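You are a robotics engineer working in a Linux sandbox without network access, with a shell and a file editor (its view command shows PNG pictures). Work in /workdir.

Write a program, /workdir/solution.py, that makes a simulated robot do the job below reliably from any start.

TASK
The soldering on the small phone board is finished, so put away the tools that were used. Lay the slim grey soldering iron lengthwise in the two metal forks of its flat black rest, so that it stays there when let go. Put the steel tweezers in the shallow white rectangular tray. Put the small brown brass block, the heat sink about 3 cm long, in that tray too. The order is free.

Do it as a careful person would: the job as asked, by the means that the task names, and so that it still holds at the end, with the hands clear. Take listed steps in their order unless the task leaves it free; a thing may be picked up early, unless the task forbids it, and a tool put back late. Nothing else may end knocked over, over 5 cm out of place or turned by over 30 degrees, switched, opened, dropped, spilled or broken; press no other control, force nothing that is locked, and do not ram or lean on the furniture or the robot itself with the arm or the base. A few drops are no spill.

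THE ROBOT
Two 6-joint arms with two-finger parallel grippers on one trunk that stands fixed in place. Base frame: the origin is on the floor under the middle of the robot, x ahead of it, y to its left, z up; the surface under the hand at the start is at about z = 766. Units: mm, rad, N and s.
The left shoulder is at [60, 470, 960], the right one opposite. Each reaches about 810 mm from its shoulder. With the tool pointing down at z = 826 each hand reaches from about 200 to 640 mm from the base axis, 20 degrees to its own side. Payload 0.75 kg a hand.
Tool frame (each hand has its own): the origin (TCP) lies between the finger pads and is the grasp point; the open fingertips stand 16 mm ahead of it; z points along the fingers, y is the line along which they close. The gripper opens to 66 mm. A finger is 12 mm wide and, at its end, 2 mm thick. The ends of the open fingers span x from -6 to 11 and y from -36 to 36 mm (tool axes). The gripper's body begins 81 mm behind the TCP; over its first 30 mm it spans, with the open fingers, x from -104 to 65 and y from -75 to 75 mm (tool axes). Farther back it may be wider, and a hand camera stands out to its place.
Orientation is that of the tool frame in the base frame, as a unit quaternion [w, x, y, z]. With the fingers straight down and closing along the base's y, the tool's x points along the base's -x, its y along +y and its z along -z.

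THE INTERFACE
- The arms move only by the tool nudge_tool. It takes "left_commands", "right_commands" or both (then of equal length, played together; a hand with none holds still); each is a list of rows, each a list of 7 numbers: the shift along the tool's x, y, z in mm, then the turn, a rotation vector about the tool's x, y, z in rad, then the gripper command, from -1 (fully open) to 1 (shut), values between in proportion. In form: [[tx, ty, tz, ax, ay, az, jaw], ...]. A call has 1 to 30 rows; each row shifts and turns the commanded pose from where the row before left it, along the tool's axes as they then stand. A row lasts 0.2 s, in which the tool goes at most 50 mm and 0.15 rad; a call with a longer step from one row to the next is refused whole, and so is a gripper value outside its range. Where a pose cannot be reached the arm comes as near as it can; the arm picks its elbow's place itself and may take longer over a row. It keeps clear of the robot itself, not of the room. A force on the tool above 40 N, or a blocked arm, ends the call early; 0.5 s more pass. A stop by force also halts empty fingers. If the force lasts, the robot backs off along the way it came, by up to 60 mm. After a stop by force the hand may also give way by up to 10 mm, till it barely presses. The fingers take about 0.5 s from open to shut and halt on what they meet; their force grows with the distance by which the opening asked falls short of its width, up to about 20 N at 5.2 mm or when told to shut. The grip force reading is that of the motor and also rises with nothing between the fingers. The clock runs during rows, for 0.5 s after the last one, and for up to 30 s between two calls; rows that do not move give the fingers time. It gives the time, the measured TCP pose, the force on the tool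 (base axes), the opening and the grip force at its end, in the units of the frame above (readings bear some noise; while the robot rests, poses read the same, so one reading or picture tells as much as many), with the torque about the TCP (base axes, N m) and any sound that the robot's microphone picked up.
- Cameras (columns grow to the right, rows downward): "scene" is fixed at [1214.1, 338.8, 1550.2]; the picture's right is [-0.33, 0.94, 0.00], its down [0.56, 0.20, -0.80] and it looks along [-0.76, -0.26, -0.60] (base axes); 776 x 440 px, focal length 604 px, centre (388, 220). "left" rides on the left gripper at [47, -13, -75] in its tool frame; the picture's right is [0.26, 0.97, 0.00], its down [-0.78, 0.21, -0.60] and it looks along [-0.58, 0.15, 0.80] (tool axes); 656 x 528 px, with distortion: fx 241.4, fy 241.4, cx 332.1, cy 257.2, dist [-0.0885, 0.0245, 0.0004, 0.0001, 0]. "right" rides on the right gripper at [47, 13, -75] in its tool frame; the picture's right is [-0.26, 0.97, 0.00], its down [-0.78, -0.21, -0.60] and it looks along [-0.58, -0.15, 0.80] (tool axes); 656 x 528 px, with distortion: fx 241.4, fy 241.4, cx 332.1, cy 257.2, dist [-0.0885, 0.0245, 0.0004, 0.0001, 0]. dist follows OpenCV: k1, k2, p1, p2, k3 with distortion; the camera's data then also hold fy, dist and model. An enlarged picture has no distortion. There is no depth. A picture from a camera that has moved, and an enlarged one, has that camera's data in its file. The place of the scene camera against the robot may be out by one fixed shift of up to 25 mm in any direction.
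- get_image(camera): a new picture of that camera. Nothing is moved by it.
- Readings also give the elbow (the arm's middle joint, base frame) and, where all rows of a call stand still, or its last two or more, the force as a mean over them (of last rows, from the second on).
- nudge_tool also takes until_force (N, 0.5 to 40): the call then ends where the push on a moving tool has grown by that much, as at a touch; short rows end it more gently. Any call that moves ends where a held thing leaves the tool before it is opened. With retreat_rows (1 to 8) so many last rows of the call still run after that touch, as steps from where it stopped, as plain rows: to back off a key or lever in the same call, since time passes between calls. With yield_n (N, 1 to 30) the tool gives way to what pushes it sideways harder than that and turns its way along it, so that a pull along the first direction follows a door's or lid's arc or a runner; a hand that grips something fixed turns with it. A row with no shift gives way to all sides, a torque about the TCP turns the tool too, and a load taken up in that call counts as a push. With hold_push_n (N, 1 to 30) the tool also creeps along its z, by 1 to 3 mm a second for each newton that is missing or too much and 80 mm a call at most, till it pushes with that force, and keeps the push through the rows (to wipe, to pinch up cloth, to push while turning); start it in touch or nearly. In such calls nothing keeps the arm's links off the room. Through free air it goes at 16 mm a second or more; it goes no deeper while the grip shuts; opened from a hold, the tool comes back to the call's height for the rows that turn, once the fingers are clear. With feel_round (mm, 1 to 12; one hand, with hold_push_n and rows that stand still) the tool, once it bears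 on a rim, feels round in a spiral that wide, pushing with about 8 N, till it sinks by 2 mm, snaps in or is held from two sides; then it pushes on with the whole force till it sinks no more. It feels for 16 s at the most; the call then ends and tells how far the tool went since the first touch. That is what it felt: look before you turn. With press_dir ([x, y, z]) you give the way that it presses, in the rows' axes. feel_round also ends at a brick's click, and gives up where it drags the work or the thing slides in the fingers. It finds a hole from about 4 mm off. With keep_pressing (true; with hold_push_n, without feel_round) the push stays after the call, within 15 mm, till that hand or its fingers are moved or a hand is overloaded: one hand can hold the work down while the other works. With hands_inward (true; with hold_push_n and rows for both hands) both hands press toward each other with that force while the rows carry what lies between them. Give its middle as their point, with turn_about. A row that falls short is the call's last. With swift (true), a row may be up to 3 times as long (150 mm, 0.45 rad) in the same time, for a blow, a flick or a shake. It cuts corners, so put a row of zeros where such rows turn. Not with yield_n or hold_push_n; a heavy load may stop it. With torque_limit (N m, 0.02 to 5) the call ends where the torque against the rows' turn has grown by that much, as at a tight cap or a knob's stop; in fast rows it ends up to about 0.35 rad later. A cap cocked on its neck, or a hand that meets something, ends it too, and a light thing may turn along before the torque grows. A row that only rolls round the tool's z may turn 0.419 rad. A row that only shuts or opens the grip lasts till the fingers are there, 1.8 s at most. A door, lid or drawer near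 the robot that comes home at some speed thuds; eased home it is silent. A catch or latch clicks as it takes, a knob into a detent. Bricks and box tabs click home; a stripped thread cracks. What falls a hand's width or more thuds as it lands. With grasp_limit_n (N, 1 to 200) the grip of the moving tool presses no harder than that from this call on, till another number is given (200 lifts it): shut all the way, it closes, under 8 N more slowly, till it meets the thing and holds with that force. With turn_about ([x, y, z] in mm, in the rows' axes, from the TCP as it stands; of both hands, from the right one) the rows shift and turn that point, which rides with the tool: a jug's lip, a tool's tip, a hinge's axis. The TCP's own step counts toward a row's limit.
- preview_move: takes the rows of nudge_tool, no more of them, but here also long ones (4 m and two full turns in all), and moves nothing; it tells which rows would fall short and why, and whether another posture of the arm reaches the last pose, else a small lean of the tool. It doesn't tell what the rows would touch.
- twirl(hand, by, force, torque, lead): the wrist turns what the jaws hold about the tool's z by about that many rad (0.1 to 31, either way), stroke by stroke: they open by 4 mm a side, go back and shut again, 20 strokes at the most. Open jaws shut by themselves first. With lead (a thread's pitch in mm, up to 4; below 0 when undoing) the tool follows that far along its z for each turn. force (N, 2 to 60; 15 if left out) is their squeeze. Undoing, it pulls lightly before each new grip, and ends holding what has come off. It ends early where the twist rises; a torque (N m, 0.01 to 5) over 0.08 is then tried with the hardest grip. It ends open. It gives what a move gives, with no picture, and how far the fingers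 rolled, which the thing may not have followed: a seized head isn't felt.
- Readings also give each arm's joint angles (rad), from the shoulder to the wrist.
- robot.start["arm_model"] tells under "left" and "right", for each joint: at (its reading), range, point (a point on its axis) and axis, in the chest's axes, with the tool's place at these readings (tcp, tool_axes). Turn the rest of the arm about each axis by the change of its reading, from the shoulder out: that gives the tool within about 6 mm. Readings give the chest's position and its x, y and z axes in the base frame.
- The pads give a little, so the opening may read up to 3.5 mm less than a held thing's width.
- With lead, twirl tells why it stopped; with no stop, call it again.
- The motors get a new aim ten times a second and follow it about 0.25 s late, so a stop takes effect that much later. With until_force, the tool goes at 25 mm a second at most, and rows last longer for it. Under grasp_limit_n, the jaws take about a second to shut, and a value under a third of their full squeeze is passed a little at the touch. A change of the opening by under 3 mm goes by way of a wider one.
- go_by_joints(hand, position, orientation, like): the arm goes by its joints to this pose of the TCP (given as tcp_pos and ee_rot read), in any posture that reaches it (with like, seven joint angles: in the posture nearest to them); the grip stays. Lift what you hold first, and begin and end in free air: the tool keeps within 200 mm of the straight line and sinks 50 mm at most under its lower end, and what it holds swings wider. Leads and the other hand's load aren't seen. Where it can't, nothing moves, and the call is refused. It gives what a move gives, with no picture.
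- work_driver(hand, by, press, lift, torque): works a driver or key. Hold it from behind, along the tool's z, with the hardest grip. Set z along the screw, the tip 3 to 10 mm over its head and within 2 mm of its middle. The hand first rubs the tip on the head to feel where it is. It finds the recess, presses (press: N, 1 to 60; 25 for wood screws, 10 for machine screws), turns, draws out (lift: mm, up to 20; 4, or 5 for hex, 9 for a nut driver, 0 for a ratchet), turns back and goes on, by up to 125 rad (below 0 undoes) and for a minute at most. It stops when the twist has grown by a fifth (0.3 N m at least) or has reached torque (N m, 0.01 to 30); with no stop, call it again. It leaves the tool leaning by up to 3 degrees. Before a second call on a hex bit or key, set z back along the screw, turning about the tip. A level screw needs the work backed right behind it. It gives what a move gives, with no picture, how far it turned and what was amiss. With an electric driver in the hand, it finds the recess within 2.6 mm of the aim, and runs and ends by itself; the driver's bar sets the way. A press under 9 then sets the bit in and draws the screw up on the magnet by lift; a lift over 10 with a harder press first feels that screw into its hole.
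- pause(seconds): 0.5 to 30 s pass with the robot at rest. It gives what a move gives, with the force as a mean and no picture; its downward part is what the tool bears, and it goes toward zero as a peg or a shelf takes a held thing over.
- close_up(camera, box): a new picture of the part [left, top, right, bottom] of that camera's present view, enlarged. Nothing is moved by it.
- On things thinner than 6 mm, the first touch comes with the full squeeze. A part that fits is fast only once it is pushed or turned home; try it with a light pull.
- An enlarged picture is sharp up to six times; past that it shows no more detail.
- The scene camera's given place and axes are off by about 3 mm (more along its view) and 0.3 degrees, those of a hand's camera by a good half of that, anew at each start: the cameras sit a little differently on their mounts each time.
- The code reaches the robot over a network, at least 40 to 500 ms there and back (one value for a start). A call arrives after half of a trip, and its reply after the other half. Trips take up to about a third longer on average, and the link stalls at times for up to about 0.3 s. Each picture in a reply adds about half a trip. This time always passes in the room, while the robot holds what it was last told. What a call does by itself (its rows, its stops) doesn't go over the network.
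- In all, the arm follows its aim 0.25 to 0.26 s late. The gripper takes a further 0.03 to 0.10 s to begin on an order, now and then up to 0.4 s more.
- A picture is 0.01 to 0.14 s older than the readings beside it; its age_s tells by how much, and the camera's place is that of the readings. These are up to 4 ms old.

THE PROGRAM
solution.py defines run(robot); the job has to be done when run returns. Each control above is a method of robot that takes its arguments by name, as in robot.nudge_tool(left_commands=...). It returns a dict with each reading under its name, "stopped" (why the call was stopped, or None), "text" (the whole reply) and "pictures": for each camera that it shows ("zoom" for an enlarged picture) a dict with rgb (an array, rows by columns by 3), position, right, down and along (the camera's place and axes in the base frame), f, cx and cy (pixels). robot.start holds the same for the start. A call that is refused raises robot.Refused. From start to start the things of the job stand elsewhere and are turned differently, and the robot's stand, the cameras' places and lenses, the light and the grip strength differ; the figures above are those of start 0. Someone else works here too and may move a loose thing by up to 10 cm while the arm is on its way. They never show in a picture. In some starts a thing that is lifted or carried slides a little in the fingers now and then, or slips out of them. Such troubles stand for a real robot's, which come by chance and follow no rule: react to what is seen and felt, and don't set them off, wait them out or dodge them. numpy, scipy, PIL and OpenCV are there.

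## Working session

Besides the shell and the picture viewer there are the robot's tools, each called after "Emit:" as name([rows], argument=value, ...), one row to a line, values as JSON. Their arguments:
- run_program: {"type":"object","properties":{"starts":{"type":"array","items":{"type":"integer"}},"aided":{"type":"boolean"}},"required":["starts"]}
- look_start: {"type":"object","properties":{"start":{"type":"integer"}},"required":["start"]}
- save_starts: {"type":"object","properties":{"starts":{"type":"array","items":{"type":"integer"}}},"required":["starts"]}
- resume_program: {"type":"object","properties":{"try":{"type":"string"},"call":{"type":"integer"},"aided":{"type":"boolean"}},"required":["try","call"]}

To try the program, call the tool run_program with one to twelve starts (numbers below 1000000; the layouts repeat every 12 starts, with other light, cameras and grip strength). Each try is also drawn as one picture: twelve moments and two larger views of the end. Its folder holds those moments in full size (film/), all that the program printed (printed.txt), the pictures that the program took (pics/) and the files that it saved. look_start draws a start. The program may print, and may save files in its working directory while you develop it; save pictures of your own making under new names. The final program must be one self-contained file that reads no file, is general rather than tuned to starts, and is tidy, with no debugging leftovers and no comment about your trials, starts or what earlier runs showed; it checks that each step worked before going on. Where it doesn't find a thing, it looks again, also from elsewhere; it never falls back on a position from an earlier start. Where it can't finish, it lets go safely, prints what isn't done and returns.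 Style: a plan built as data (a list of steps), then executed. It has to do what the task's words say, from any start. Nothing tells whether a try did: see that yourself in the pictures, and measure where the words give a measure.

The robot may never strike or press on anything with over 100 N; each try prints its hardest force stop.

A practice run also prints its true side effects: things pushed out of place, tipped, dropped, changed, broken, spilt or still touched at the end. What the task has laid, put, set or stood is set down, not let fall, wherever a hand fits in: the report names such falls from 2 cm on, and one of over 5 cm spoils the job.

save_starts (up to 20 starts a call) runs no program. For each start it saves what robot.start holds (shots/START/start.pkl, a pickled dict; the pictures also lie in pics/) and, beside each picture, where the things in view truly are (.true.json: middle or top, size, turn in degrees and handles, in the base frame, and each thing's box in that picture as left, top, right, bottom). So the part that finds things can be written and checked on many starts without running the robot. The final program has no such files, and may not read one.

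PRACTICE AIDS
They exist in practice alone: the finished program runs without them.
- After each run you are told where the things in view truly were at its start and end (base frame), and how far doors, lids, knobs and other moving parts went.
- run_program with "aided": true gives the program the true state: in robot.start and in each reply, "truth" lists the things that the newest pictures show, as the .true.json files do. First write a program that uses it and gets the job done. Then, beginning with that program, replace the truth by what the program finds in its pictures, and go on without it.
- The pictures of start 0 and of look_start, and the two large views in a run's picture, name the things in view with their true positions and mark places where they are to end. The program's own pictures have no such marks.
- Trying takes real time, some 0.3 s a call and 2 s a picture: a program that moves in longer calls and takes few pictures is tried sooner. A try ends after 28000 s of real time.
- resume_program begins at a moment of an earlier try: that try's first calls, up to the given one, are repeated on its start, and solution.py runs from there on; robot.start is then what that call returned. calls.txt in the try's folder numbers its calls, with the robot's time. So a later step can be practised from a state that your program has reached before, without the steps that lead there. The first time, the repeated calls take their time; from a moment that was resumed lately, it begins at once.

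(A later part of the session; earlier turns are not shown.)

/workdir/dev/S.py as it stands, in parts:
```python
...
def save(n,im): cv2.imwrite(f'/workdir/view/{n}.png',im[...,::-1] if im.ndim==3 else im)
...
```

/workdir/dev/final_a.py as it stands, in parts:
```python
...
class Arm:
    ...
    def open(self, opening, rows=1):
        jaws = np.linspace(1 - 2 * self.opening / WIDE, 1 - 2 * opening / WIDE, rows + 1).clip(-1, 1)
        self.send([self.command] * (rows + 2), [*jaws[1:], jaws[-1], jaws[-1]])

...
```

Emit:
run_program(starts=[1000,1001,1002,1003,1004,1005,1006,1007,1008,1009,1010,1011])

```text
start 1000: the program ran to its end; ended at 347 s after 159 calls; force stops 0; side effects: none; picture: runs/025_start1000/film.png
truly, at the start (base frame, mm): soldering iron middle [362.0, -36.0, 776.0], turned -27.0 degrees; iron rest top [446.0, -51.0, 803.0], turned 150.0 degrees; steel tweezers middle [411.0, 148.0, 775.0], turned 173.0 degrees; parts tray top [460.0, 220.0, 770.0], turned -92.0 degrees; brass heat sink middle [592.0, 126.0, 774.0], turned 161.0 degrees; hot air wand middle [382.0, 381.0, 902.0], turned -96.0 degrees; red test plug middle [381.0, 332.0, 811.0], turned -99.0 degrees; meter max button middle [458.0, 312.0, 802.0], slid to -0.0 (shut 0.0, open 2.0); black test plug middle [371.0, 342.0, 805.0], turned -99.0 degrees; meter range dial middle [424.0, 343.0, 802.0], turned to -0.0 degrees (shut -120.0, open 120.0); meter hold button middle [466.0, 363.0, 798.0], slid to -0.0 (shut 0.0, open 2.0); multimeter middle [457.0, 336.0, 781.0], turned -99.0 degrees; parts tray middle [460.0, 220.0, 774.0], turned -90.0 degrees; iron temperature knob middle [351.0, 462.0, 849.0], turned to 0.0 degrees (shut -120.0, open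 120.0); iron rest middle [458.0, -58.0, 800.0], turned -119.0 degrees; dirty usb cable middle [454.0, -117.0, 771.0]
truly, at the end (base frame, mm): soldering iron middle [432.0, -40.0, 806.0], turned -119.0 degrees; iron rest top [446.0, -51.0, 803.0], turned 150.0 degrees; steel tweezers middle [466.0, 217.0, 775.0], turned 152.0 degrees; parts tray top [461.0, 218.0, 770.0], turned -92.0 degrees; brass heat sink middle [478.0, 185.0, 776.0], turned 172.0 degrees; hot air wand middle [382.0, 381.0, 902.0], turned -96.0 degrees; red test plug middle [381.0, 332.0, 811.0], turned -99.0 degrees; black test plug middle [371.0, 342.0, 805.0], turned -99.0 degrees; glue cap middle [334.0, -259.0, 767.0], turned -93.0 degrees; glue tube middle [392.0, -262.0, 775.0], turned -93.0 degrees; meter range dial middle [424.0, 343.0, 802.0], turned to -0.0 degrees (shut -120.0, open 120.0); gold usb-c plug middle [388.0, -297.0, 763.0], turned -96.0 degrees; black usb-c plug middle [411.0, -238.0, 763.0], turned -86.0 degrees; meter max button middle [458.0, 312.0, 802.0], slid to -0.0 (shut 0.0, open 2.0); charging port board middle [392.0, -318.0, 760.0], turned -90.0 degrees; blue bit holder middle [446.0, -239.0, 763.0], turned -71.0 degrees
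truly, parts that move: meter max button slides from 0 (shut) to 2 (open) mm: -0 at the start, -0 to -0 on the way, -0 at the end; meter range dial turns from -120 (shut) to 120 (open) degrees: -0 at the start, -0 to -0 on the way, -0 at the end; meter hold button slides from 0 (shut) to 2 (open) mm: -0 at the start, -0 to -0 on the way, -0 at the end; iron temperature knob turns from -120 (shut) to 120 (open) degrees: 0 at the start, 0 to 0 on the way, 0 at the end; uv torch button slides from 0 (shut) to 2 (open) mm: -0 at the start, -0 to -0 on the way, -0 at the end; tweezer leaf turns from 0 (shut) to 10 (open) degrees: -0 at the start, -0 to 10.5 on the way, -0 at the end
Done: the soldering iron into the iron rest
Done: the tweezers into the tray
Done: the heat sink into the tray

start 1001: the program ran to its end; ended at 313 s after 149 calls; force stops 0; side effects: none; picture: runs/025_start1001/film.png
truly, at the start (base frame, mm): soldering iron middle [364.0, -36.0, 776.0], turned -25.0 degrees; iron rest top [445.0, -53.0, 803.0], turned 148.0 degrees; steel tweezers middle [411.0, 148.0, 775.0], turned 172.0 degrees; parts tray top [460.0, 220.0, 770.0], turned -92.0 degrees; brass heat sink middle [519.0, 127.0, 774.0], turned -52.0 degrees; hot air wand middle [382.0, 381.0, 902.0], turned -96.0 degrees; red test plug middle [381.0, 332.0, 811.0], turned -99.0 degrees; black test plug middle [371.0, 342.0, 805.0], turned -99.0 degrees; tweezer leaf middle [402.0, 150.0, 775.0], turned to -0.0 degrees (shut 0.0, open 10.0); meter max button middle [458.0, 312.0, 802.0], slid to -0.0 (shut 0.0, open 2.0); meter range dial middle [424.0, 343.0, 802.0], turned to -0.0 degrees (shut -120.0, open 120.0); parts tray middle [460.0, 220.0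, 774.0], turned -90.0 degrees; multimeter middle [457.0, 336.0, 781.0], turned -99.0 degrees; sim holder middle [400.0, 74.0, 772.0], turned -83.0 degrees; phone main board middle [422.0, 82.0, 771.0], turned -83.0 degrees; shield can middle [424.0, 66.0, 772.0], turned -83.0 degrees
truly, at the end (base frame, mm): soldering iron middle [431.0, -43.0, 806.0], turned -120.0 degrees; iron rest top [445.0, -53.0, 802.0], turned 148.0 degrees; steel tweezers middle [463.0, 223.0, 775.0], turned -149.0 degrees; parts tray top [461.0, 220.0, 770.0], turned -92.0 degrees; brass heat sink middle [442.0, 186.0, 776.0], turned -10.0 degrees; hot air wand middle [382.0, 381.0, 902.0], turned -96.0 degrees; red test plug middle [381.0, 332.0, 811.0], turned -99.0 degrees; black test plug middle [371.0, 342.0, 805.0], turned -99.0 degrees; glue cap middle [334.0, -259.0, 767.0], turned -93.0 degrees; meter range dial middle [424.0, 343.0, 802.0], turned to -0.0 degrees (shut -120.0, open 120.0); glue tube middle [392.0, -262.0, 775.0], turned -93.0 degrees; meter max button middle [458.0, 312.0, 802.0], slid to -0.0 (shut 0.0, open 2.0); gold usb-c plug middle [388.0, -297.0, 763.0], turned -96.0 degrees; black usb-c plug middle [411.0, -238.0, 763.0], turned -86.0 degrees; charging port board middle [392.0, -318.0, 760.0], turned -90.0 degrees; tweezer leaf middle [455.0, 219.0, 775.0], turned to -0.0 degrees (shut 0.0, open 10.0)
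truly, parts that move: tweezer leaf turns from 0 (shut) to 10 (open) degrees: -0 at the start, -0 to 10.5 on the way, -0 at the end; meter max button slides from 0 (shut) to 2 (open) mm: -0 at the start, -0 to -0 on the way, -0 at the end; meter range dial turns from -120 (shut) to 120 (open) degrees: -0 at the start, -0 to -0 on the way, -0 at the end; iron temperature knob turns from -120 (shut) to 120 (open) degrees: 0 at the start, 0 to 0 on the way, 0 at the end; uv torch button slides from 0 (shut) to 2 (open) mm: -0 at the start, -0 to -0 on the way, -0 at the end
Done: the soldering iron into the iron rest
Done: the tweezers into the tray
Done: the heat sink into the tray

start 1002: the program ran to its end; ended at 643 s after 261 calls; force stops 0; side effects: none; picture: runs/025_start1002/film.png
truly, at the start (base frame, mm): soldering iron middle [416.0, -37.0, 776.0], turned -23.0 degrees; iron rest top [497.0, -49.0, 804.0], turned 153.0 degrees; steel tweezers middle [461.0, 148.0, 775.0], turned 173.0 degrees; parts tray top [510.0, 220.0, 770.0], turned -92.0 degrees; brass heat sink middle [674.0, 128.0, 774.0], turned -158.0 degrees; hot air wand middle [432.0, 381.0, 902.0], turned -96.0 degrees; red test plug middle [431.0, 332.0, 811.0], turned -99.0 degrees; round opening pick middle [495.0, -150.0, 770.0], turned -90.0 degrees; dirty usb cable middle [504.0, -117.0, 771.0]; iron rest middle [509.0, -55.0, 801.0], turned -117.0 degrees; red backing film middle [515.0, -140.0, 770.0], turned -90.0 degrees; black test plug middle [421.0, 342.0, 805.0], turned -99.0 degrees; black usb-c plug middle [461.0, -238.0, 763.0], turned -86.0 degrees; cable tag middle [445.0, -245.0, 762.0], turned -90.0 degrees; glue cap middle [384.0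, -259.0, 767.0], turned -93.0 degrees; glue tube middle [442.0, -262.0, 775.0], turned -93.0 degrees
truly, at the end (base frame, mm): soldering iron middle [482.0, -41.0, 807.0], turned -111.0 degrees; iron rest top [497.0, -49.0, 803.0], turned 153.0 degrees; steel tweezers middle [510.0, 223.0, 775.0], turned -151.0 degrees; parts tray top [510.0, 220.0, 770.0], turned -92.0 degrees; brass heat sink middle [519.0, 248.0, 774.0], turned -72.0 degrees; hot air wand middle [432.0, 381.0, 902.0], turned -96.0 degrees; red test plug middle [431.0, 332.0, 811.0], turned -99.0 degrees; glue cap middle [384.0, -259.0, 767.0], turned -93.0 degrees; black test plug middle [421.0, 342.0, 805.0], turned -99.0 degrees; glue tube middle [442.0, -262.0, 775.0], turned -93.0 degrees; gold usb-c plug middle [438.0, -297.0, 763.0], turned -96.0 degrees; meter range dial middle [474.0, 343.0, 802.0], turned to -0.0 degrees (shut -120.0, open 120.0); black usb-c plug middle [461.0, -238.0, 763.0], turned -86.0 degrees; charging port board middle [442.0, -318.0, 760.0], turned -90.0 degrees; meter max button middle [508.0, 312.0, 802.0], slid to -0.0 (shut 0.0, open 2.0); tweezer leaf middle [502.0, 219.0, 775.0], turned to -0.0 degrees (shut 0.0, open 10.0)
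truly, parts that move: uv torch button slides from 0 (shut) to 2 (open) mm: -0 at the start, -0 to -0 on the way, -0 at the end; iron temperature knob turns from -120 (shut) to 120 (open) degrees: 0 at the start, 0 to 0 on the way, 0 at the end; tweezer leaf turns from 0 (shut) to 10 (open) degrees: -0 at the start, -0 to 9 on the way, -0 at the end; meter range dial turns from -120 (shut) to 120 (open) degrees: -0 at the start, -0 to -0 on the way, -0 at the end; meter max button slides from 0 (shut) to 2 (open) mm: -0 at the start, -0 to -0 on the way, -0 at the end; meter hold button slides from 0 (shut) to 2 (open) mm: -0 at the start, -0 to -0 on the way, -0 at the end
Setback with the heat sink, at carry: it slipped out of the fingers
Setback with the heat sink, at carry: it slipped out of the fingers
Done: the soldering iron into the iron rest
Done: the tweezers into the tray
Done: the heat sink into the tray

start 1003: the program ran to its end; ended at 366 s after 153 calls; force stops 0; side effects: none; picture: runs/025_start1003/film.png
truly, at the start (base frame, mm): soldering iron middle [363.0, -36.0, 776.0], turned -26.0 degrees; iron rest top [446.0, -51.0, 803.0], turned 150.0 degrees; steel tweezers middle [411.0, 148.0, 775.0], turned 173.0 degrees; parts tray top [460.0, 220.0, 770.0], turned -92.0 degrees; brass heat sink middle [539.0, 139.0, 774.0], turned -108.0 degrees; hot air wand middle [382.0, 381.0, 902.0], turned -96.0 degrees; red test plug middle [381.0, 332.0, 811.0], turned -99.0 degrees; meter max button middle [458.0, 312.0, 802.0], slid to -0.0 (shut 0.0, open 2.0); meter range dial middle [424.0, 343.0, 802.0], turned to -0.0 degrees (shut -120.0, open 120.0); black test plug middle [371.0, 342.0, 805.0], turned -99.0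 degrees; meter hold button middle [466.0, 363.0, 798.0], slid to -0.0 (shut 0.0, open 2.0); multimeter middle [457.0, 336.0, 781.0], turned -99.0 degrees; iron temperature knob middle [351.0, 462.0, 849.0], turned to 0.0 degrees (shut -120.0, open 120.0); parts tray middle [460.0, 220.0, 774.0], turned -90.0 degrees; iron rest middle [458.0, -57.0, 800.0], turned -119.0 degrees; tweezer leaf middle [402.0, 150.0, 775.0], turned to -0.0 degrees (shut 0.0, open 10.0)
truly, at the end (base frame, mm): soldering iron middle [432.0, -38.0, 805.0], turned -119.0 degrees; iron rest top [447.0, -49.0, 803.0], turned 150.0 degrees; steel tweezers middle [463.0, 223.0, 775.0], turned -151.0 degrees; parts tray top [460.0, 220.0, 770.0], turned -92.0 degrees; brass heat sink middle [475.0, 253.0, 774.0], turned 35.0 degrees; hot air wand middle [382.0, 381.0, 902.0], turned -96.0 degrees; red test plug middle [381.0, 332.0, 811.0], turned -99.0 degrees; glue cap middle [334.0, -259.0, 767.0], turned -93.0 degrees; black test plug middle [371.0, 342.0, 805.0], turned -99.0 degrees; glue tube middle [392.0, -262.0, 775.0], turned -93.0 degrees; gold usb-c plug middle [388.0, -297.0, 763.0], turned -96.0 degrees; meter range dial middle [424.0, 343.0, 802.0], turned to -0.0 degrees (shut -120.0, open 120.0); black usb-c plug middle [411.0, -238.0, 763.0], turned -86.0 degrees; charging port board middle [392.0, -318.0, 760.0], turned -90.0 degrees; meter max button middle [458.0, 312.0, 802.0], slid to -0.0 (shut 0.0, open 2.0); tweezer leaf middle [455.0, 220.0, 775.0], turned to -0.0 degrees (shut 0.0, open 10.0)
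truly, parts that move: meter max button slides from 0 (shut) to 2 (open) mm: -0 at the start, -0 to -0 on the way, -0 at the end; meter range dial turns from -120 (shut) to 120 (open) degrees: -0 at the start, -0 to -0 on the way, -0 at the end; meter hold button slides from 0 (shut) to 2 (open) mm: -0 at the start, -0 to -0 on the way, -0 at the end; iron temperature knob turns from -120 (shut) to 120 (open) degrees: 0 at the start, 0 to 0 on the way, 0 at the end; tweezer leaf turns from 0 (shut) to 10 (open) degrees: -0 at the start, -0 to 10.5 on the way, -0 at the end; uv torch button slides from 0 (shut) to 2 (open) mm: -0 at the start, -0 to -0 on the way, -0 at the end
Done: the soldering iron into the iron rest
Done: the tweezers into the tray
Done: the heat sink into the tray

start 1004: the program ran to its end; ended at 356 s after 155 calls; force stops 0; side effects: none; picture: runs/025_start1004/film.png
truly, at the start (base frame, mm): soldering iron middle [416.0, -37.0, 776.0], turned -23.0 degrees; iron rest top [497.0, -52.0, 804.0], turned 153.0 degrees; steel tweezers middle [461.0, 148.0, 775.0], turned 172.0 degrees; parts tray top [510.0, 220.0, 770.0], turned -92.0 degrees; brass heat sink middle [568.0, 121.0, 774.0], turned -51.0 degrees; hot air wand middle [432.0, 381.0, 902.0], turned -96.0 degrees; red test plug middle [431.0, 332.0, 811.0], turned -99.0 degrees; black test plug middle [421.0, 342.0, 805.0], turned -99.0 degrees; meter range dial middle [474.0, 343.0, 802.0], turned to -0.0 degrees (shut -120.0, open 120.0); meter max button middle [508.0, 312.0, 802.0], slid to -0.0 (shut 0.0, open 2.0); meter hold button middle [516.0, 363.0, 798.0], slid to -0.0 (shut 0.0, open 2.0); multimeter middle [507.0, 336.0, 781.0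], turned -99.0 degrees; iron temperature knob middle [401.0, 462.0, 849.0], turned to 0.0 degrees (shut -120.0, open 120.0); parts tray middle [510.0, 220.0, 774.0], turned -90.0 degrees; iron switch middle [404.0, 461.0, 801.0], slid to -0.0 (shut 0.0, open 12.0); air flow knob middle [398.0, 512.0, 849.0], turned to -120.0 degrees (shut -120.0, open 120.0)
truly, at the end (base frame, mm): soldering iron middle [481.0, -42.0, 807.0], turned -109.0 degrees; iron rest top [496.0, -49.0, 804.0], turned 153.0 degrees; steel tweezers middle [518.0, 218.0, 775.0], turned 148.0 degrees; parts tray top [510.0, 220.0, 770.0], turned -92.0 degrees; brass heat sink middle [527.0, 183.0, 776.0], turned -10.0 degrees; hot air wand middle [432.0, 381.0, 902.0], turned -96.0 degrees; red test plug middle [431.0, 332.0, 811.0], turned -99.0 degrees; black test plug middle [421.0, 342.0, 805.0], turned -99.0 degrees; glue cap middle [384.0, -259.0, 767.0], turned -93.0 degrees; iron temperature knob middle [401.0, 462.0, 849.0], turned to 0.0 degrees (shut -120.0, open 120.0); glue tube middle [442.0, -262.0, 775.0], turned -93.0 degrees; meter range dial middle [474.0, 343.0, 802.0], turned to -0.0 degrees (shut -120.0, open 120.0); gold usb-c plug middle [438.0, -297.0, 763.0], turned -96.0 degrees; air flow knob middle [398.0, 512.0, 849.0], turned to -120.0 degrees (shut -120.0, open 120.0); black usb-c plug middle [461.0, -238.0, 763.0], turned -86.0 degrees; charging port board middle [442.0, -318.0, 760.0], turned -90.0 degrees
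truly, parts that move: meter range dial turns from -120 (shut) to 120 (open) degrees: -0 at the start, -0 to -0 on the way, -0 at the end; meter max button slides from 0 (shut) to 2 (open) mm: -0 at the start, -0 to -0 on the way, -0 at the end; meter hold button slides from 0 (shut) to 2 (open) mm: -0 at the start, -0 to -0 on the way, -0 at the end; iron temperature knob turns from -120 (shut) to 120 (open) degrees: 0 at the start, 0 to 0 on the way, 0 at the end; iron switch slides from 0 (shut) to 12 (open) mm: -0 at the start, -0 to -0 on the way, -0 at the end; air flow knob turns from -120 (shut) to 120 (open) degrees: -120 at the start, -120 to -120 on the way, -120 at the end; tweezer leaf turns from 0 (shut) to 10 (open) degrees: -0 at the start, -0 to 10.5 on the way, -0 at the end; uv torch button slides from 0 (shut) to 2 (open) mm: -0 at the start, -0 to -0 on the way, -0 at the end
Done: the soldering iron into the iron rest
Done: the tweezers into the tray
Done: the heat sink into the tray

start 1005: the program ran to its end; ended at 432 s after 193 calls; force stops 0; side effects: none; picture: runs/025_start1005/film.png
truly, at the start (base frame, mm): soldering iron middle [362.0, -36.0, 776.0], turned -27.0 degrees; iron rest top [446.0, -51.0, 803.0], turned 150.0 degrees; steel tweezers middle [411.0, 149.0, 775.0], turned 173.0 degrees; parts tray top [460.0, 220.0, 770.0], turned -92.0 degrees; brass heat sink middle [600.0, 111.0, 774.0], turned -103.0 degrees; hot air wand middle [382.0, 381.0, 902.0], turned -96.0 degrees; red test plug middle [380.0, 332.0, 811.0], turned -99.0 degrees; meter max button middle [458.0, 312.0, 802.0], slid to -0.0 (shut 0.0, open 2.0); black test plug middle [371.0, 342.0, 805.0], turned -99.0 degrees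; meter range dial middle [424.0, 343.0, 802.0], turned to -0.0 degrees (shut -120.0, open 120.0); parts tray middle [460.0, 220.0, 774.0], turned -90.0 degrees; tweezer leaf middle [402.0, 151.0, 775.0], turned to -0.0 degrees (shut 0.0, open 10.0); iron rest middle [457.0, -57.0, 801.0], turned -119.0 degrees; multimeter middle [457.0, 336.0, 781.0], turned -99.0 degrees; dirty usb cable middle [454.0, -117.0, 771.0]; round opening pick middle [445.0, -150.0, 770.0], turned -90.0 degrees
truly, at the end (base frame, mm): soldering iron middle [429.0, -41.0, 806.0], turned -117.0 degrees; iron rest top [446.0, -51.0, 803.0], turned 150.0 degrees; steel tweezers middle [463.0, 223.0, 775.0], turned -153.0 degrees; parts tray top [460.0, 220.0, 770.0], turned -92.0 degrees; brass heat sink middle [472.0, 248.0, 774.0], turned -66.0 degrees; hot air wand middle [382.0, 381.0, 902.0], turned -96.0 degrees; red test plug middle [380.0, 332.0, 811.0], turned -99.0 degrees; black test plug middle [371.0, 342.0, 805.0], turned -99.0 degrees; glue cap middle [334.0, -259.0, 767.0], turned -93.0 degrees; iron temperature knob middle [351.0, 463.0, 849.0], turned to 0.0 degrees (shut -120.0, open 120.0); glue tube middle [392.0, -262.0, 775.0], turned -93.0 degrees; meter range dial middle [424.0, 343.0, 802.0], turned to -0.0 degrees (shut -120.0, open 120.0); gold usb-c plug middle [388.0, -297.0, 763.0], turned -96.0 degrees; meter max button middle [458.0, 312.0, 802.0], slid to -0.0 (shut 0.0, open 2.0); black usb-c plug middle [411.0, -238.0, 763.0], turned -86.0 degrees; charging port board middle [392.0, -318.0, 760.0], turned -90.0 degrees
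truly, parts that move: meter max button slides from 0 (shut) to 2 (open) mm: -0 at the start, -0 to -0 on the way, -0 at the end; meter range dial turns from -120 (shut) to 120 (open) degrees: -0 at the start, -0 to -0 on the way, -0 at the end; tweezer leaf turns from 0 (shut) to 10 (open) degrees: -0 at the start, -0 to 10.5 on the way, -0 at the end; iron temperature knob turns from -120 (shut) to 120 (open) degrees: 0 at the start, 0 to 0 on the way, 0 at the end; uv torch button slides from 0 (shut) to 2 (open) mm: -0 at the start, -0 to -0 on the way, -0 at the end
Setback with the heat sink, at approach: no heat sink in the place last seen
Done: the soldering iron into the iron rest
Done: the tweezers into the tray
Done: the heat sink into the tray

start 1006: the program ran to its end; ended at 533 s after 236 calls; force stops 2, the hardest at 40 N; side effects: none; picture: runs/025_start1006/film.png
truly, at the start (base frame, mm): soldering iron middle [366.0, -87.0, 776.0], turned -23.0 degrees; iron rest top [447.0, -102.0, 804.0], turned 153.0 degrees; steel tweezers middle [411.0, 98.0, 775.0], turned 173.0 degrees; parts tray top [460.0, 170.0, 770.0], turned -92.0 degrees; brass heat sink middle [538.0, 67.0, 774.0], turned -105.0 degrees; hot air wand middle [382.0, 331.0, 902.0], turned -96.0 degrees; red test plug middle [381.0, 282.0, 811.0], turned -99.0 degrees; tweezer leaf middle [402.0, 100.0, 775.0], turned to -0.0 degrees (shut 0.0, open 10.0); black test plug middle [371.0, 292.0, 805.0], turned -99.0 degrees; meter max button middle [458.0, 262.0, 802.0], slid to -0.0 (shut 0.0, open 2.0); meter range dial middle [424.0, 293.0, 802.0], turned to -0.0 degrees (shut -120.0, open 120.0); sim holder middle [400.0, 24.0, 772.0], turned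 -83.0 degrees; parts tray middle [460.0, 170.0, 774.0], turned -90.0 degrees; phone main board middle [422.0, 32.0, 771.0], turned -83.0 degrees; shield can middle [424.0, 16.0, 772.0], turned -83.0 degrees; iron rest middle [459.0, -107.0, 801.0], turned -116.0 degrees
truly, at the end (base frame, mm): soldering iron middle [432.0, -91.0, 807.0], turned -115.0 degrees; iron rest top [447.0, -100.0, 804.0], turned 152.0 degrees; steel tweezers middle [460.0, 174.0, 775.0], turned -149.0 degrees; parts tray top [460.0, 169.0, 770.0], turned -92.0 degrees; brass heat sink middle [472.0, 199.0, 774.0], turned -61.0 degrees; hot air wand middle [382.0, 331.0, 902.0], turned -96.0 degrees; red test plug middle [381.0, 282.0, 811.0], turned -99.0 degrees; black test plug middle [371.0, 292.0, 805.0], turned -99.0 degrees; meter range dial middle [424.0, 293.0, 802.0], turned to -0.0 degrees (shut -120.0, open 120.0); glue cap middle [334.0, -309.0, 767.0], turned -93.0 degrees; meter max button middle [458.0, 262.0, 802.0], slid to -0.0 (shut 0.0, open 2.0); glue tube middle [392.0, -312.0, 775.0], turned -93.0 degrees; black usb-c plug middle [411.0, -288.0, 763.0], turned -86.0 degrees; multimeter middle [457.0, 286.0, 781.0], turned -99.0 degrees; gold usb-c plug middle [388.0, -347.0, 763.0], turned -96.0 degrees; round opening pick middle [445.0, -200.0, 770.0], turned -90.0 degrees
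truly, parts that move: tweezer leaf turns from 0 (shut) to 10 (open) degrees: -0 at the start, -0 to 10.5 on the way, -0 at the end; meter max button slides from 0 (shut) to 2 (open) mm: -0 at the start, -0 to -0 on the way, -0 at the end; meter range dial turns from -120 (shut) to 120 (open) degrees: -0 at the start, -0 to -0 on the way, -0 at the end; iron temperature knob turns from -120 (shut) to 120 (open) degrees: 0 at the start, 0 to 0 on the way, 0 at the end; air flow knob turns from -120 (shut) to 120 (open) degrees: -120 at the start, -120 to -120 on the way, -120 at the end; iron switch slides from 0 (shut) to 12 (open) mm: -0 at the start, -0 to -0 on the way, -0 at the end; meter hold button slides from 0 (shut) to 2 (open) mm: -0 at the start, -0 to -0 on the way, -0 at the end
Setback with the heat sink, at carry: the left arm was held up
Done: the soldering iron into the iron rest
Done: the tweezers into the tray
Done: the heat sink into the tray

start 1007: the program ran to its end; ended at 344 s after 164 calls; force stops 0; side effects: none; picture: runs/025_start1007/film.png
truly, at the start (base frame, mm): soldering iron middle [412.0, 15.0, 776.0], turned -27.0 degrees; iron rest top [496.0, -4.0, 803.0], turned 150.0 degrees; steel tweezers middle [461.0, 198.0, 775.0], turned 173.0 degrees; parts tray top [510.0, 270.0, 770.0], turned -92.0 degrees; brass heat sink middle [600.0, 178.0, 774.0], turned 147.0 degrees; tweezer leaf middle [452.0, 200.0, 775.0], turned to -0.0 degrees (shut 0.0, open 10.0); red test plug middle [431.0, 382.0, 811.0], turned -99.0 degrees; hot air wand middle [432.0, 431.0, 902.0], turned -96.0 degrees; black test plug middle [421.0, 392.0, 805.0], turned -99.0 degrees; sim holder middle [450.0, 124.0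, 772.0], turned -83.0 degrees; phone main board middle [472.0, 132.0, 771.0], turned -83.0 degrees; parts tray middle [510.0, 270.0, 774.0], turned -90.0 degrees; iron rest middle [507.0, -10.0, 800.0], turned -120.0 degrees; round opening pick middle [495.0, -100.0, 770.0], turned -90.0 degrees; dirty usb cable middle [504.0, -67.0, 771.0]; glue cap middle [384.0, -209.0, 767.0], turned -93.0 degrees
truly, at the end (base frame, mm): soldering iron middle [480.0, 7.0, 807.0], turned -113.0 degrees; iron rest top [496.0, -2.0, 803.0], turned 150.0 degrees; steel tweezers middle [515.0, 268.0, 775.0], turned 150.0 degrees; parts tray top [510.0, 267.0, 770.0], turned -92.0 degrees; brass heat sink middle [526.0, 235.0, 776.0], turned 173.0 degrees; glue cap middle [384.0, -209.0, 767.0], turned -93.0 degrees; hot air wand middle [432.0, 431.0, 902.0], turned -96.0 degrees; red test plug middle [431.0, 382.0, 811.0], turned -99.0 degrees; glue tube middle [442.0, -212.0, 775.0], turned -93.0 degrees; gold usb-c plug middle [438.0, -247.0, 763.0], turned -96.0 degrees; charging port board middle [442.0, -268.0, 760.0], turned -90.0 degrees; black test plug middle [421.0, 392.0, 805.0], turned -99.0 degrees; sim holder middle [450.0, 124.0, 772.0], turned -83.0 degrees; black usb-c plug middle [461.0, -188.0, 763.0], turned -86.0 degrees; phone main board middle [472.0, 132.0, 771.0], turned -83.0 degrees; shield can middle [474.0, 116.0, 772.0], turned -83.0 degrees
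truly, parts that move: tweezer leaf turns from 0 (shut) to 10 (open) degrees: -0 at the start, -0 to 10.5 on the way, -0 at the end; meter range dial turns from -120 (shut) to 120 (open) degrees: -0 at the start, -0 to -0 on the way, -0 at the end; meter max button slides from 0 (shut) to 2 (open) mm: -0 at the start, -0 to -0 on the way, -0 at the end; uv torch button slides from 0 (shut) to 2 (open) mm: -0 at the start, -0 to -0 on the way, -0 at the end
Done: the soldering iron into the iron rest
Done: the tweezers into the tray
Done: the heat sink into the tray

start 1008: the program ran to its end; ended at 339 s after 157 calls; force stops 0; side effects: none; picture: runs/025_start1008/film.png
truly, at the start (base frame, mm): soldering iron middle [362.0, -36.0, 776.0], turned -27.0 degrees; iron rest top [446.0, -51.0, 803.0], turned 150.0 degrees; steel tweezers middle [411.0, 148.0, 775.0], turned 172.0 degrees; parts tray top [460.0, 220.0, 770.0], turned -92.0 degrees; brass heat sink middle [596.0, 88.0, 774.0], turned -32.0 degrees; hot air wand middle [382.0, 381.0, 902.0], turned -96.0 degrees; tweezer leaf middle [402.0, 150.0, 775.0], turned to -0.0 degrees (shut 0.0, open 10.0); round opening pick middle [445.0, -150.0, 770.0], turned -90.0 degrees; iron rest middle [457.0, -57.0, 801.0], turned -119.0 degrees; sim holder middle [400.0, 74.0, 772.0], turned -83.0 degrees; dirty usb cable middle [454.0, -117.0, 771.0]; red test plug middle [381.0, 332.0, 811.0], turned -99.0 degrees; red backing film middle [465.0, -140.0, 770.0], turned -90.0 degrees; phone main board middle [422.0, 82.0, 771.0], turned -83.0 degrees; glue cap middle [334.0, -259.0, 767.0], turned -93.0 degrees; shield can middle [424.0, 66.0, 772.0], turned -83.0 degrees
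truly, at the end (base frame, mm): soldering iron middle [431.0, -41.0, 807.0], turned -118.0 degrees; iron rest top [445.0, -51.0, 803.0], turned 150.0 degrees; steel tweezers middle [466.0, 218.0, 775.0], turned 152.0 degrees; parts tray top [460.0, 220.0, 770.0], turned -92.0 degrees; brass heat sink middle [447.0, 250.0, 774.0], turned 9.0 degrees; hot air wand middle [382.0, 381.0, 902.0], turned -96.0 degrees; red test plug middle [381.0, 332.0, 811.0], turned -99.0 degrees; glue cap middle [334.0, -259.0, 767.0], turned -93.0 degrees; black test plug middle [371.0, 342.0, 805.0], turned -99.0 degrees; glue tube middle [392.0, -262.0, 775.0], turned -93.0 degrees; gold usb-c plug middle [388.0, -297.0, 763.0], turned -96.0 degrees; meter range dial middle [424.0, 343.0, 802.0], turned to -0.0 degrees (shut -120.0, open 120.0); black usb-c plug middle [411.0, -238.0, 763.0], turned -86.0 degrees; charging port board middle [392.0, -318.0, 760.0], turned -90.0 degrees; meter max button middle [458.0, 312.0, 802.0], slid to -0.0 (shut 0.0, open 2.0); tweezer leaf middle [459.0, 223.0, 775.0], turned to -0.0 degrees (shut 0.0, open 10.0)
truly, parts that move: tweezer leaf turns from 0 (shut) to 10 (open) degrees: -0 at the start, -0 to 10.5 on the way, -0 at the end; meter range dial turns from -120 (shut) to 120 (open) degrees: -0 at the start, -0 to -0 on the way, -0 at the end; iron temperature knob turns from -120 (shut) to 120 (open) degrees: 0 at the start, 0 to 0 on the way, 0 at the end; meter max button slides from 0 (shut) to 2 (open) mm: -0 at the start, -0 to -0 on the way, -0 at the end; uv torch button slides from 0 (shut) to 2 (open) mm: -0 at the start, -0 to -0 on the way, -0 at the end
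Done: the soldering iron into the iron rest
Done: the tweezers into the tray
Done: the heat sink into the tray

start 1009: the program ran to its end; ended at 318 s after 154 calls; force stops 0; side effects: none; picture: runs/025_start1009/film.png
truly, at the start (base frame, mm): soldering iron middle [363.0, -36.0, 776.0], turned -26.0 degrees; iron rest top [446.0, -53.0, 803.0], turned 150.0 degrees; steel tweezers middle [411.0, 148.0, 775.0], turned 173.0 degrees; parts tray top [460.0, 220.0, 770.0], turned -92.0 degrees; brass heat sink middle [597.0, 118.0, 774.0], turned -76.0 degrees; hot air wand middle [382.0, 381.0, 902.0], turned -96.0 degrees; red test plug middle [381.0, 332.0, 811.0], turned -99.0 degrees; black test plug middle [371.0, 342.0, 805.0], turned -99.0 degrees; meter max button middle [458.0, 312.0, 802.0], slid to -0.0 (shut 0.0, open 2.0); meter range dial middle [424.0, 343.0, 802.0], turned to -0.0 degrees (shut -120.0, open 120.0); tweezer leaf middle [402.0, 150.0, 775.0], turned to -0.0 degrees (shut 0.0, open 10.0); parts tray middle [460.0, 220.0, 774.0], turned -90.0 degrees; multimeter middle [457.0, 336.0, 781.0], turned -99.0 degrees; meter hold button middle [466.0, 363.0, 798.0], slid to -0.0 (shut 0.0, open 2.0); sim holder middle [400.0, 74.0, 772.0], turned -83.0 degrees; iron temperature knob middle [351.0, 462.0, 849.0], turned to 0.0 degrees (shut -120.0, open 120.0)
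truly, at the end (base frame, mm): soldering iron middle [431.0, -42.0, 807.0], turned -117.0 degrees; iron rest top [446.0, -51.0, 803.0], turned 150.0 degrees; steel tweezers middle [463.0, 224.0, 775.0], turned -152.0 degrees; parts tray top [460.0, 220.0, 770.0], turned -92.0 degrees; brass heat sink middle [476.0, 250.0, 774.0], turned 17.0 degrees; hot air wand middle [382.0, 381.0, 902.0], turned -96.0 degrees; red test plug middle [381.0, 332.0, 811.0], turned -99.0 degrees; glue cap middle [334.0, -259.0, 767.0], turned -93.0 degrees; black test plug middle [371.0, 342.0, 805.0], turned -99.0 degrees; glue tube middle [392.0, -262.0, 775.0], turned -93.0 degrees; cable tag middle [395.0, -245.0, 762.0], turned -90.0 degrees; gold usb-c plug middle [388.0, -297.0, 763.0], turned -96.0 degrees; meter range dial middle [424.0, 343.0, 802.0], turned to -0.0 degrees (shut -120.0, open 120.0); black usb-c plug middle [411.0, -238.0, 763.0], turned -86.0 degrees; charging port board middle [392.0, -318.0, 760.0], turned -90.0 degrees; meter max button middle [458.0, 312.0, 802.0], slid to -0.0 (shut 0.0, open 2.0)
truly, parts that move: meter max button slides from 0 (shut) to 2 (open) mm: -0 at the start, -0 to -0 on the way, -0 at the end; meter range dial turns from -120 (shut) to 120 (open) degrees: -0 at the start, -0 to -0 on the way, -0 at the end; tweezer leaf turns from 0 (shut) to 10 (open) degrees: -0 at the start, -0 to 10.5 on the way, -0 at the end; meter hold button slides from 0 (shut) to 2 (open) mm: -0 at the start, -0 to -0 on the way, -0 at the end; iron temperature knob turns from -120 (shut) to 120 (open) degrees: 0 at the start, 0 to 0 on the way, 0 at the end; uv torch button slides from 0 (shut) to 2 (open) mm: -0 at the start, -0 to -0 on the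 way, -0 at the end
Done: the soldering iron into the iron rest
Done: the tweezers into the tray
Done: the heat sink into the tray

start 1010: the program ran to its end; ended at 626 s after 279 calls; force stops 0; side effects: none; picture: runs/025_start1010/film.png
truly, at the start (base frame, mm): soldering iron middle [362.0, -36.0, 776.0], turned -27.0 degrees; iron rest top [446.0, -50.0, 803.0], turned 151.0 degrees; steel tweezers middle [411.0, 149.0, 775.0], turned 173.0 degrees; parts tray top [460.0, 220.0, 770.0], turned -92.0 degrees; brass heat sink middle [607.0, 95.0, 774.0], turned 35.0 degrees; hot air wand middle [382.0, 381.0, 902.0], turned -96.0 degrees; red test plug middle [380.0, 332.0, 811.0], turned -99.0 degrees; tweezer leaf middle [402.0, 151.0, 775.0], turned to -0.0 degrees (shut 0.0, open 10.0); black test plug middle [371.0, 342.0, 805.0], turned -99.0 degrees; meter max button middle [458.0, 312.0, 802.0], slid to -0.0 (shut 0.0, open 2.0); parts tray middle [460.0, 220.0, 774.0], turned -90.0 degrees; meter range dial middle [424.0, 343.0, 802.0], turned to -0.0 degrees (shut -120.0, open 120.0); sim holder middle [400.0, 74.0, 772.0], turned -83.0 degrees; phone main board middle [422.0, 83.0, 771.0], turned -83.0 degrees; multimeter middle [457.0, 336.0, 781.0], turned -99.0 degrees; shield can middle [424.0, 66.0, 772.0], turned -83.0 degrees
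truly, at the end (base frame, mm): soldering iron middle [431.0, -39.0, 807.0], turned -118.0 degrees; iron rest top [446.0, -50.0, 803.0], turned 151.0 degrees; steel tweezers middle [466.0, 218.0, 775.0], turned 151.0 degrees; parts tray top [460.0, 220.0, 770.0], turned -92.0 degrees; brass heat sink middle [480.0, 192.0, 776.0], turned -100.0 degrees; hot air wand middle [382.0, 381.0, 902.0], turned -96.0 degrees; red test plug middle [380.0, 332.0, 811.0], turned -99.0 degrees; black test plug middle [371.0, 342.0, 805.0], turned -99.0 degrees; glue cap middle [334.0, -259.0, 767.0], turned -93.0 degrees; glue tube middle [392.0, -262.0, 775.0], turned -93.0 degrees; meter range dial middle [424.0, 343.0, 802.0], turned to -0.0 degrees (shut -120.0, open 120.0); gold usb-c plug middle [388.0, -297.0, 763.0], turned -96.0 degrees; meter max button middle [458.0, 312.0, 802.0], slid to -0.0 (shut 0.0, open 2.0); black usb-c plug middle [411.0, -238.0, 763.0], turned -86.0 degrees; charging port board middle [392.0, -318.0, 760.0], turned -90.0 degrees; tweezer leaf middle [458.0, 223.0, 775.0], turned to -0.0 degrees (shut 0.0, open 10.0)
truly, parts that move: tweezer leaf turns from 0 (shut) to 10 (open) degrees: -0 at the start, -0 to 10.5 on the way, -0 at the end; meter max button slides from 0 (shut) to 2 (open) mm: -0 at the start, -0 to -0 on the way, -0 at the end; meter range dial turns from -120 (shut) to 120 (open) degrees: -0 at the start, -0 to -0 on the way, -0 at the end; iron temperature knob turns from -120 (shut) to 120 (open) degrees: 0 at the start, 0 to 0 on the way, 0 at the end; uv torch button slides from 0 (shut) to 2 (open) mm: -0 at the start, -0 to -0 on the way, -0 at the end; meter hold button slides from 0 (shut) to 2 (open) mm: -0 at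 the start, -0 to -0 on the way, -0 at the end
Setback with the heat sink, at approach: no heat sink in the place last seen
Setback with the heat sink, at carry: it slipped out of the fingers
Setback with the heat sink, at carry: it slipped out of the fingers
Done: the soldering iron into the iron rest
Done: the tweezers into the tray
Done: the heat sink into the tray

start 1011: the program ran to its end; ended at 558 s after 233 calls; force stops 0; side effects: none; picture: runs/025_start1011/film.png
truly, at the start (base frame, mm): soldering iron middle [366.0, -87.0, 776.0], turned -23.0 degrees; iron rest top [447.0, -102.0, 804.0], turned 153.0 degrees; steel tweezers middle [411.0, 98.0, 775.0], turned 173.0 degrees; parts tray top [460.0, 170.0, 770.0], turned -92.0 degrees; brass heat sink middle [610.0, 57.0, 774.0], turned 82.0 degrees; hot air wand middle [382.0, 331.0, 902.0], turned -96.0 degrees; red test plug middle [381.0, 282.0, 811.0], turned -99.0 degrees; tweezer leaf middle [402.0, 100.0, 775.0], turned to -0.0 degrees (shut 0.0, open 10.0); black test plug middle [371.0, 292.0, 805.0], turned -99.0 degrees; sim holder middle [400.0, 24.0, 772.0], turned -83.0 degrees; parts tray middle [460.0, 170.0, 774.0], turned -90.0 degrees; meter max button middle [458.0, 262.0, 802.0], slid to -0.0 (shut 0.0, open 2.0); phone main board middle [422.0, 32.0, 771.0], turned -83.0 degrees; meter range dial middle [424.0, 293.0, 802.0], turned to -0.0 degrees (shut -120.0, open 120.0); shield can middle [424.0, 16.0, 772.0], turned -83.0 degrees; multimeter middle [457.0, 286.0, 781.0], turned -99.0 degrees
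truly, at the end (base frame, mm): soldering iron middle [430.0, -91.0, 807.0], turned -115.0 degrees; iron rest top [446.0, -100.0, 804.0], turned 152.0 degrees; steel tweezers middle [463.0, 173.0, 775.0], turned -154.0 degrees; parts tray top [460.0, 170.0, 770.0], turned -92.0 degrees; brass heat sink middle [477.0, 201.0, 774.0], turned 105.0 degrees; hot air wand middle [382.0, 331.0, 902.0], turned -96.0 degrees; red test plug middle [381.0, 282.0, 811.0], turned -99.0 degrees; black test plug middle [371.0, 292.0, 805.0], turned -99.0 degrees; meter range dial middle [424.0, 293.0, 802.0], turned to -0.0 degrees (shut -120.0, open 120.0); glue cap middle [334.0, -309.0, 767.0], turned -93.0 degrees; meter max button middle [458.0, 262.0, 802.0], slid to -0.0 (shut 0.0, open 2.0); glue tube middle [392.0, -312.0, 775.0], turned -93.0 degrees; black usb-c plug middle [411.0, -288.0, 763.0], turned -86.0 degrees; meter hold button middle [466.0, 313.0, 798.0], slid to -0.0 (shut 0.0, open 2.0); round opening pick middle [445.0, -200.0, 770.0], turned -90.0 degrees; gold usb-c plug middle [388.0, -347.0, 763.0], turned -96.0 degrees
truly, parts that move: tweezer leaf turns from 0 (shut) to 10 (open) degrees: -0 at the start, -0 to 10.5 on the way, -0 at the end; meter max button slides from 0 (shut) to 2 (open) mm: -0 at the start, -0 to -0 on the way, -0 at the end; meter range dial turns from -120 (shut) to 120 (open) degrees: -0 at the start, -0 to -0 on the way, -0 at the end; iron temperature knob turns from -120 (shut) to 120 (open) degrees: 0 at the start, 0 to 0 on the way, 0 at the end; air flow knob turns from -120 (shut) to 120 (open) degrees: -120 at the start, -120 to -120 on the way, -120 at the end; meter hold button slides from 0 (shut) to 2 (open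) mm: -0 at the start, -0 to -0 on the way, -0 at the end
Setback with the heat sink, at approach: no heat sink in the place last seen
Setback with the heat sink, at carry: it slipped out of the fingers
Done: the soldering iron into the iron rest
Done: the tweezers into the tray
Done: the heat sink into the tray
```

```bash
cd /workdir; sed -n 1,3p runs/025_start1002/calls.txt | cut -c1-400; wc -l runs/025_start1002/calls.txt; for s in 1002 1010 1011 1006; do echo $s; ls runs/025_start$s/pics | grep left.png | tr '\n' ' '; echo; done; cat runs/025_start1002/pics/$(ls runs/025_start1002/pics | grep left.json | tail -1)
```

```text
1 2.6 s nudge_tool
2 5.2 s nudge_tool
3 8.7 s nudge_tool
261 runs/025_start1002/calls.txt
1002
000_left.png 011_left.png 015_left.png 091_left.png 096_left.png 103_left.png 111_left.png 116_left.png 121_left.png 124_left.png 130_left.png 137_left.png 142_left.png 149_left.png 157_left.png 174_left.png 177_left.png 193_left.png 199_left.png 206_left.png 219_left.png 234_left.png 237_left.png 255_left.png 259_left.png 264_left.png 271_left.png 276_left.png 283_left.png 288_left.png 295_left.png 
1010
000_left.png 010_left.png 014_left.png 084_left.png 087_left.png 094_left.png 104_left.png 109_left.png 112_left.png 115_left.png 124_left.png 133_left.png 145_left.png 148_left.png 164_left.png 167_left.png 173_left.png 181_left.png 195_left.png 199_left.png 216_left.png 220_left.png 223_left.png 232_left.png 247_left.png 250_left.png 266_left.png 272_left.png 278_left.png 287_left.png 292_left.png 297_left.png 301_left.png 308_left.png 
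1011
000_left.png 012_left.png 015_left.png 087_left.png 094_left.png 099_left.png 107_left.png 112_left.png 118_left.png 121_left.png 127_left.png 136_left.png 151_left.png 155_left.png 171_left.png 177_left.png 182_left.png 190_left.png 207_left.png 210_left.png 224_left.png 228_left.png 234_left.png 242_left.png 247_left.png 252_left.png 255_left.png 260_left.png 
1006
000_left.png 009_left.png 013_left.png 087_left.png 090_left.png 097_left.png 106_left.png 112_left.png 119_left.png 123_left.png 129_left.png 138_left.png 144_left.png 151_left.png 159_left.png 197_left.png 200_left.png 217_left.png 223_left.png 230_left.png 239_left.png 246_left.png 250_left.png 256_left.png 263_left.png 
{"position": [461.0, 196.6, 873.1], "right": [-0.6617, 0.733, -0.1575], "down": [0.2137, 0.3858, 0.8975], "along": [0.7186, 0.5603, -0.4119], "f": 241.4, "cx": 332.1, "cy": 257.2, "fy": 241.4, "dist": [-0.0885, 0.0245, 0.0004, 0.0001, 0], "model": "radial", "age_s": 0.044}
```

```bash
cd /workdir; cat > dev/pairs.py <<'EOF'
import sys
from PIL import Image
rows=[]
for a in sys.argv[1:]:
    r,n=a.split(':'); n=int(n)
    import glob
    l=Image.open(glob.glob(f'runs/{r}/pics/{n:03d}_*.png')[0]).crop((212,130,452,330)).resize((360,300))
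    z=Image.open(f'runs/{r}/pics/{n+1:03d}_zoom.png'); z=z.crop((124,0,652,440)).resize((360,300))
    rows+= [l,z]
W=Image.new('RGB',(1440,300*((len(rows)+3)//4)))
for i,im in enumerate(rows): W.paste(im.point(lambda v:255*(v/255)**.7),((i%4)*360,(i//4)*300))
W.save('/tmp/a.png')
EOF
python3 dev/pairs.py 025_start1002:157 025_start1002:219 025_start1002:271 025_start1010:181 025_start1010:232 025_start1010:287 025_start1011:190 025_start1006:159
```

```text
(no output)
```

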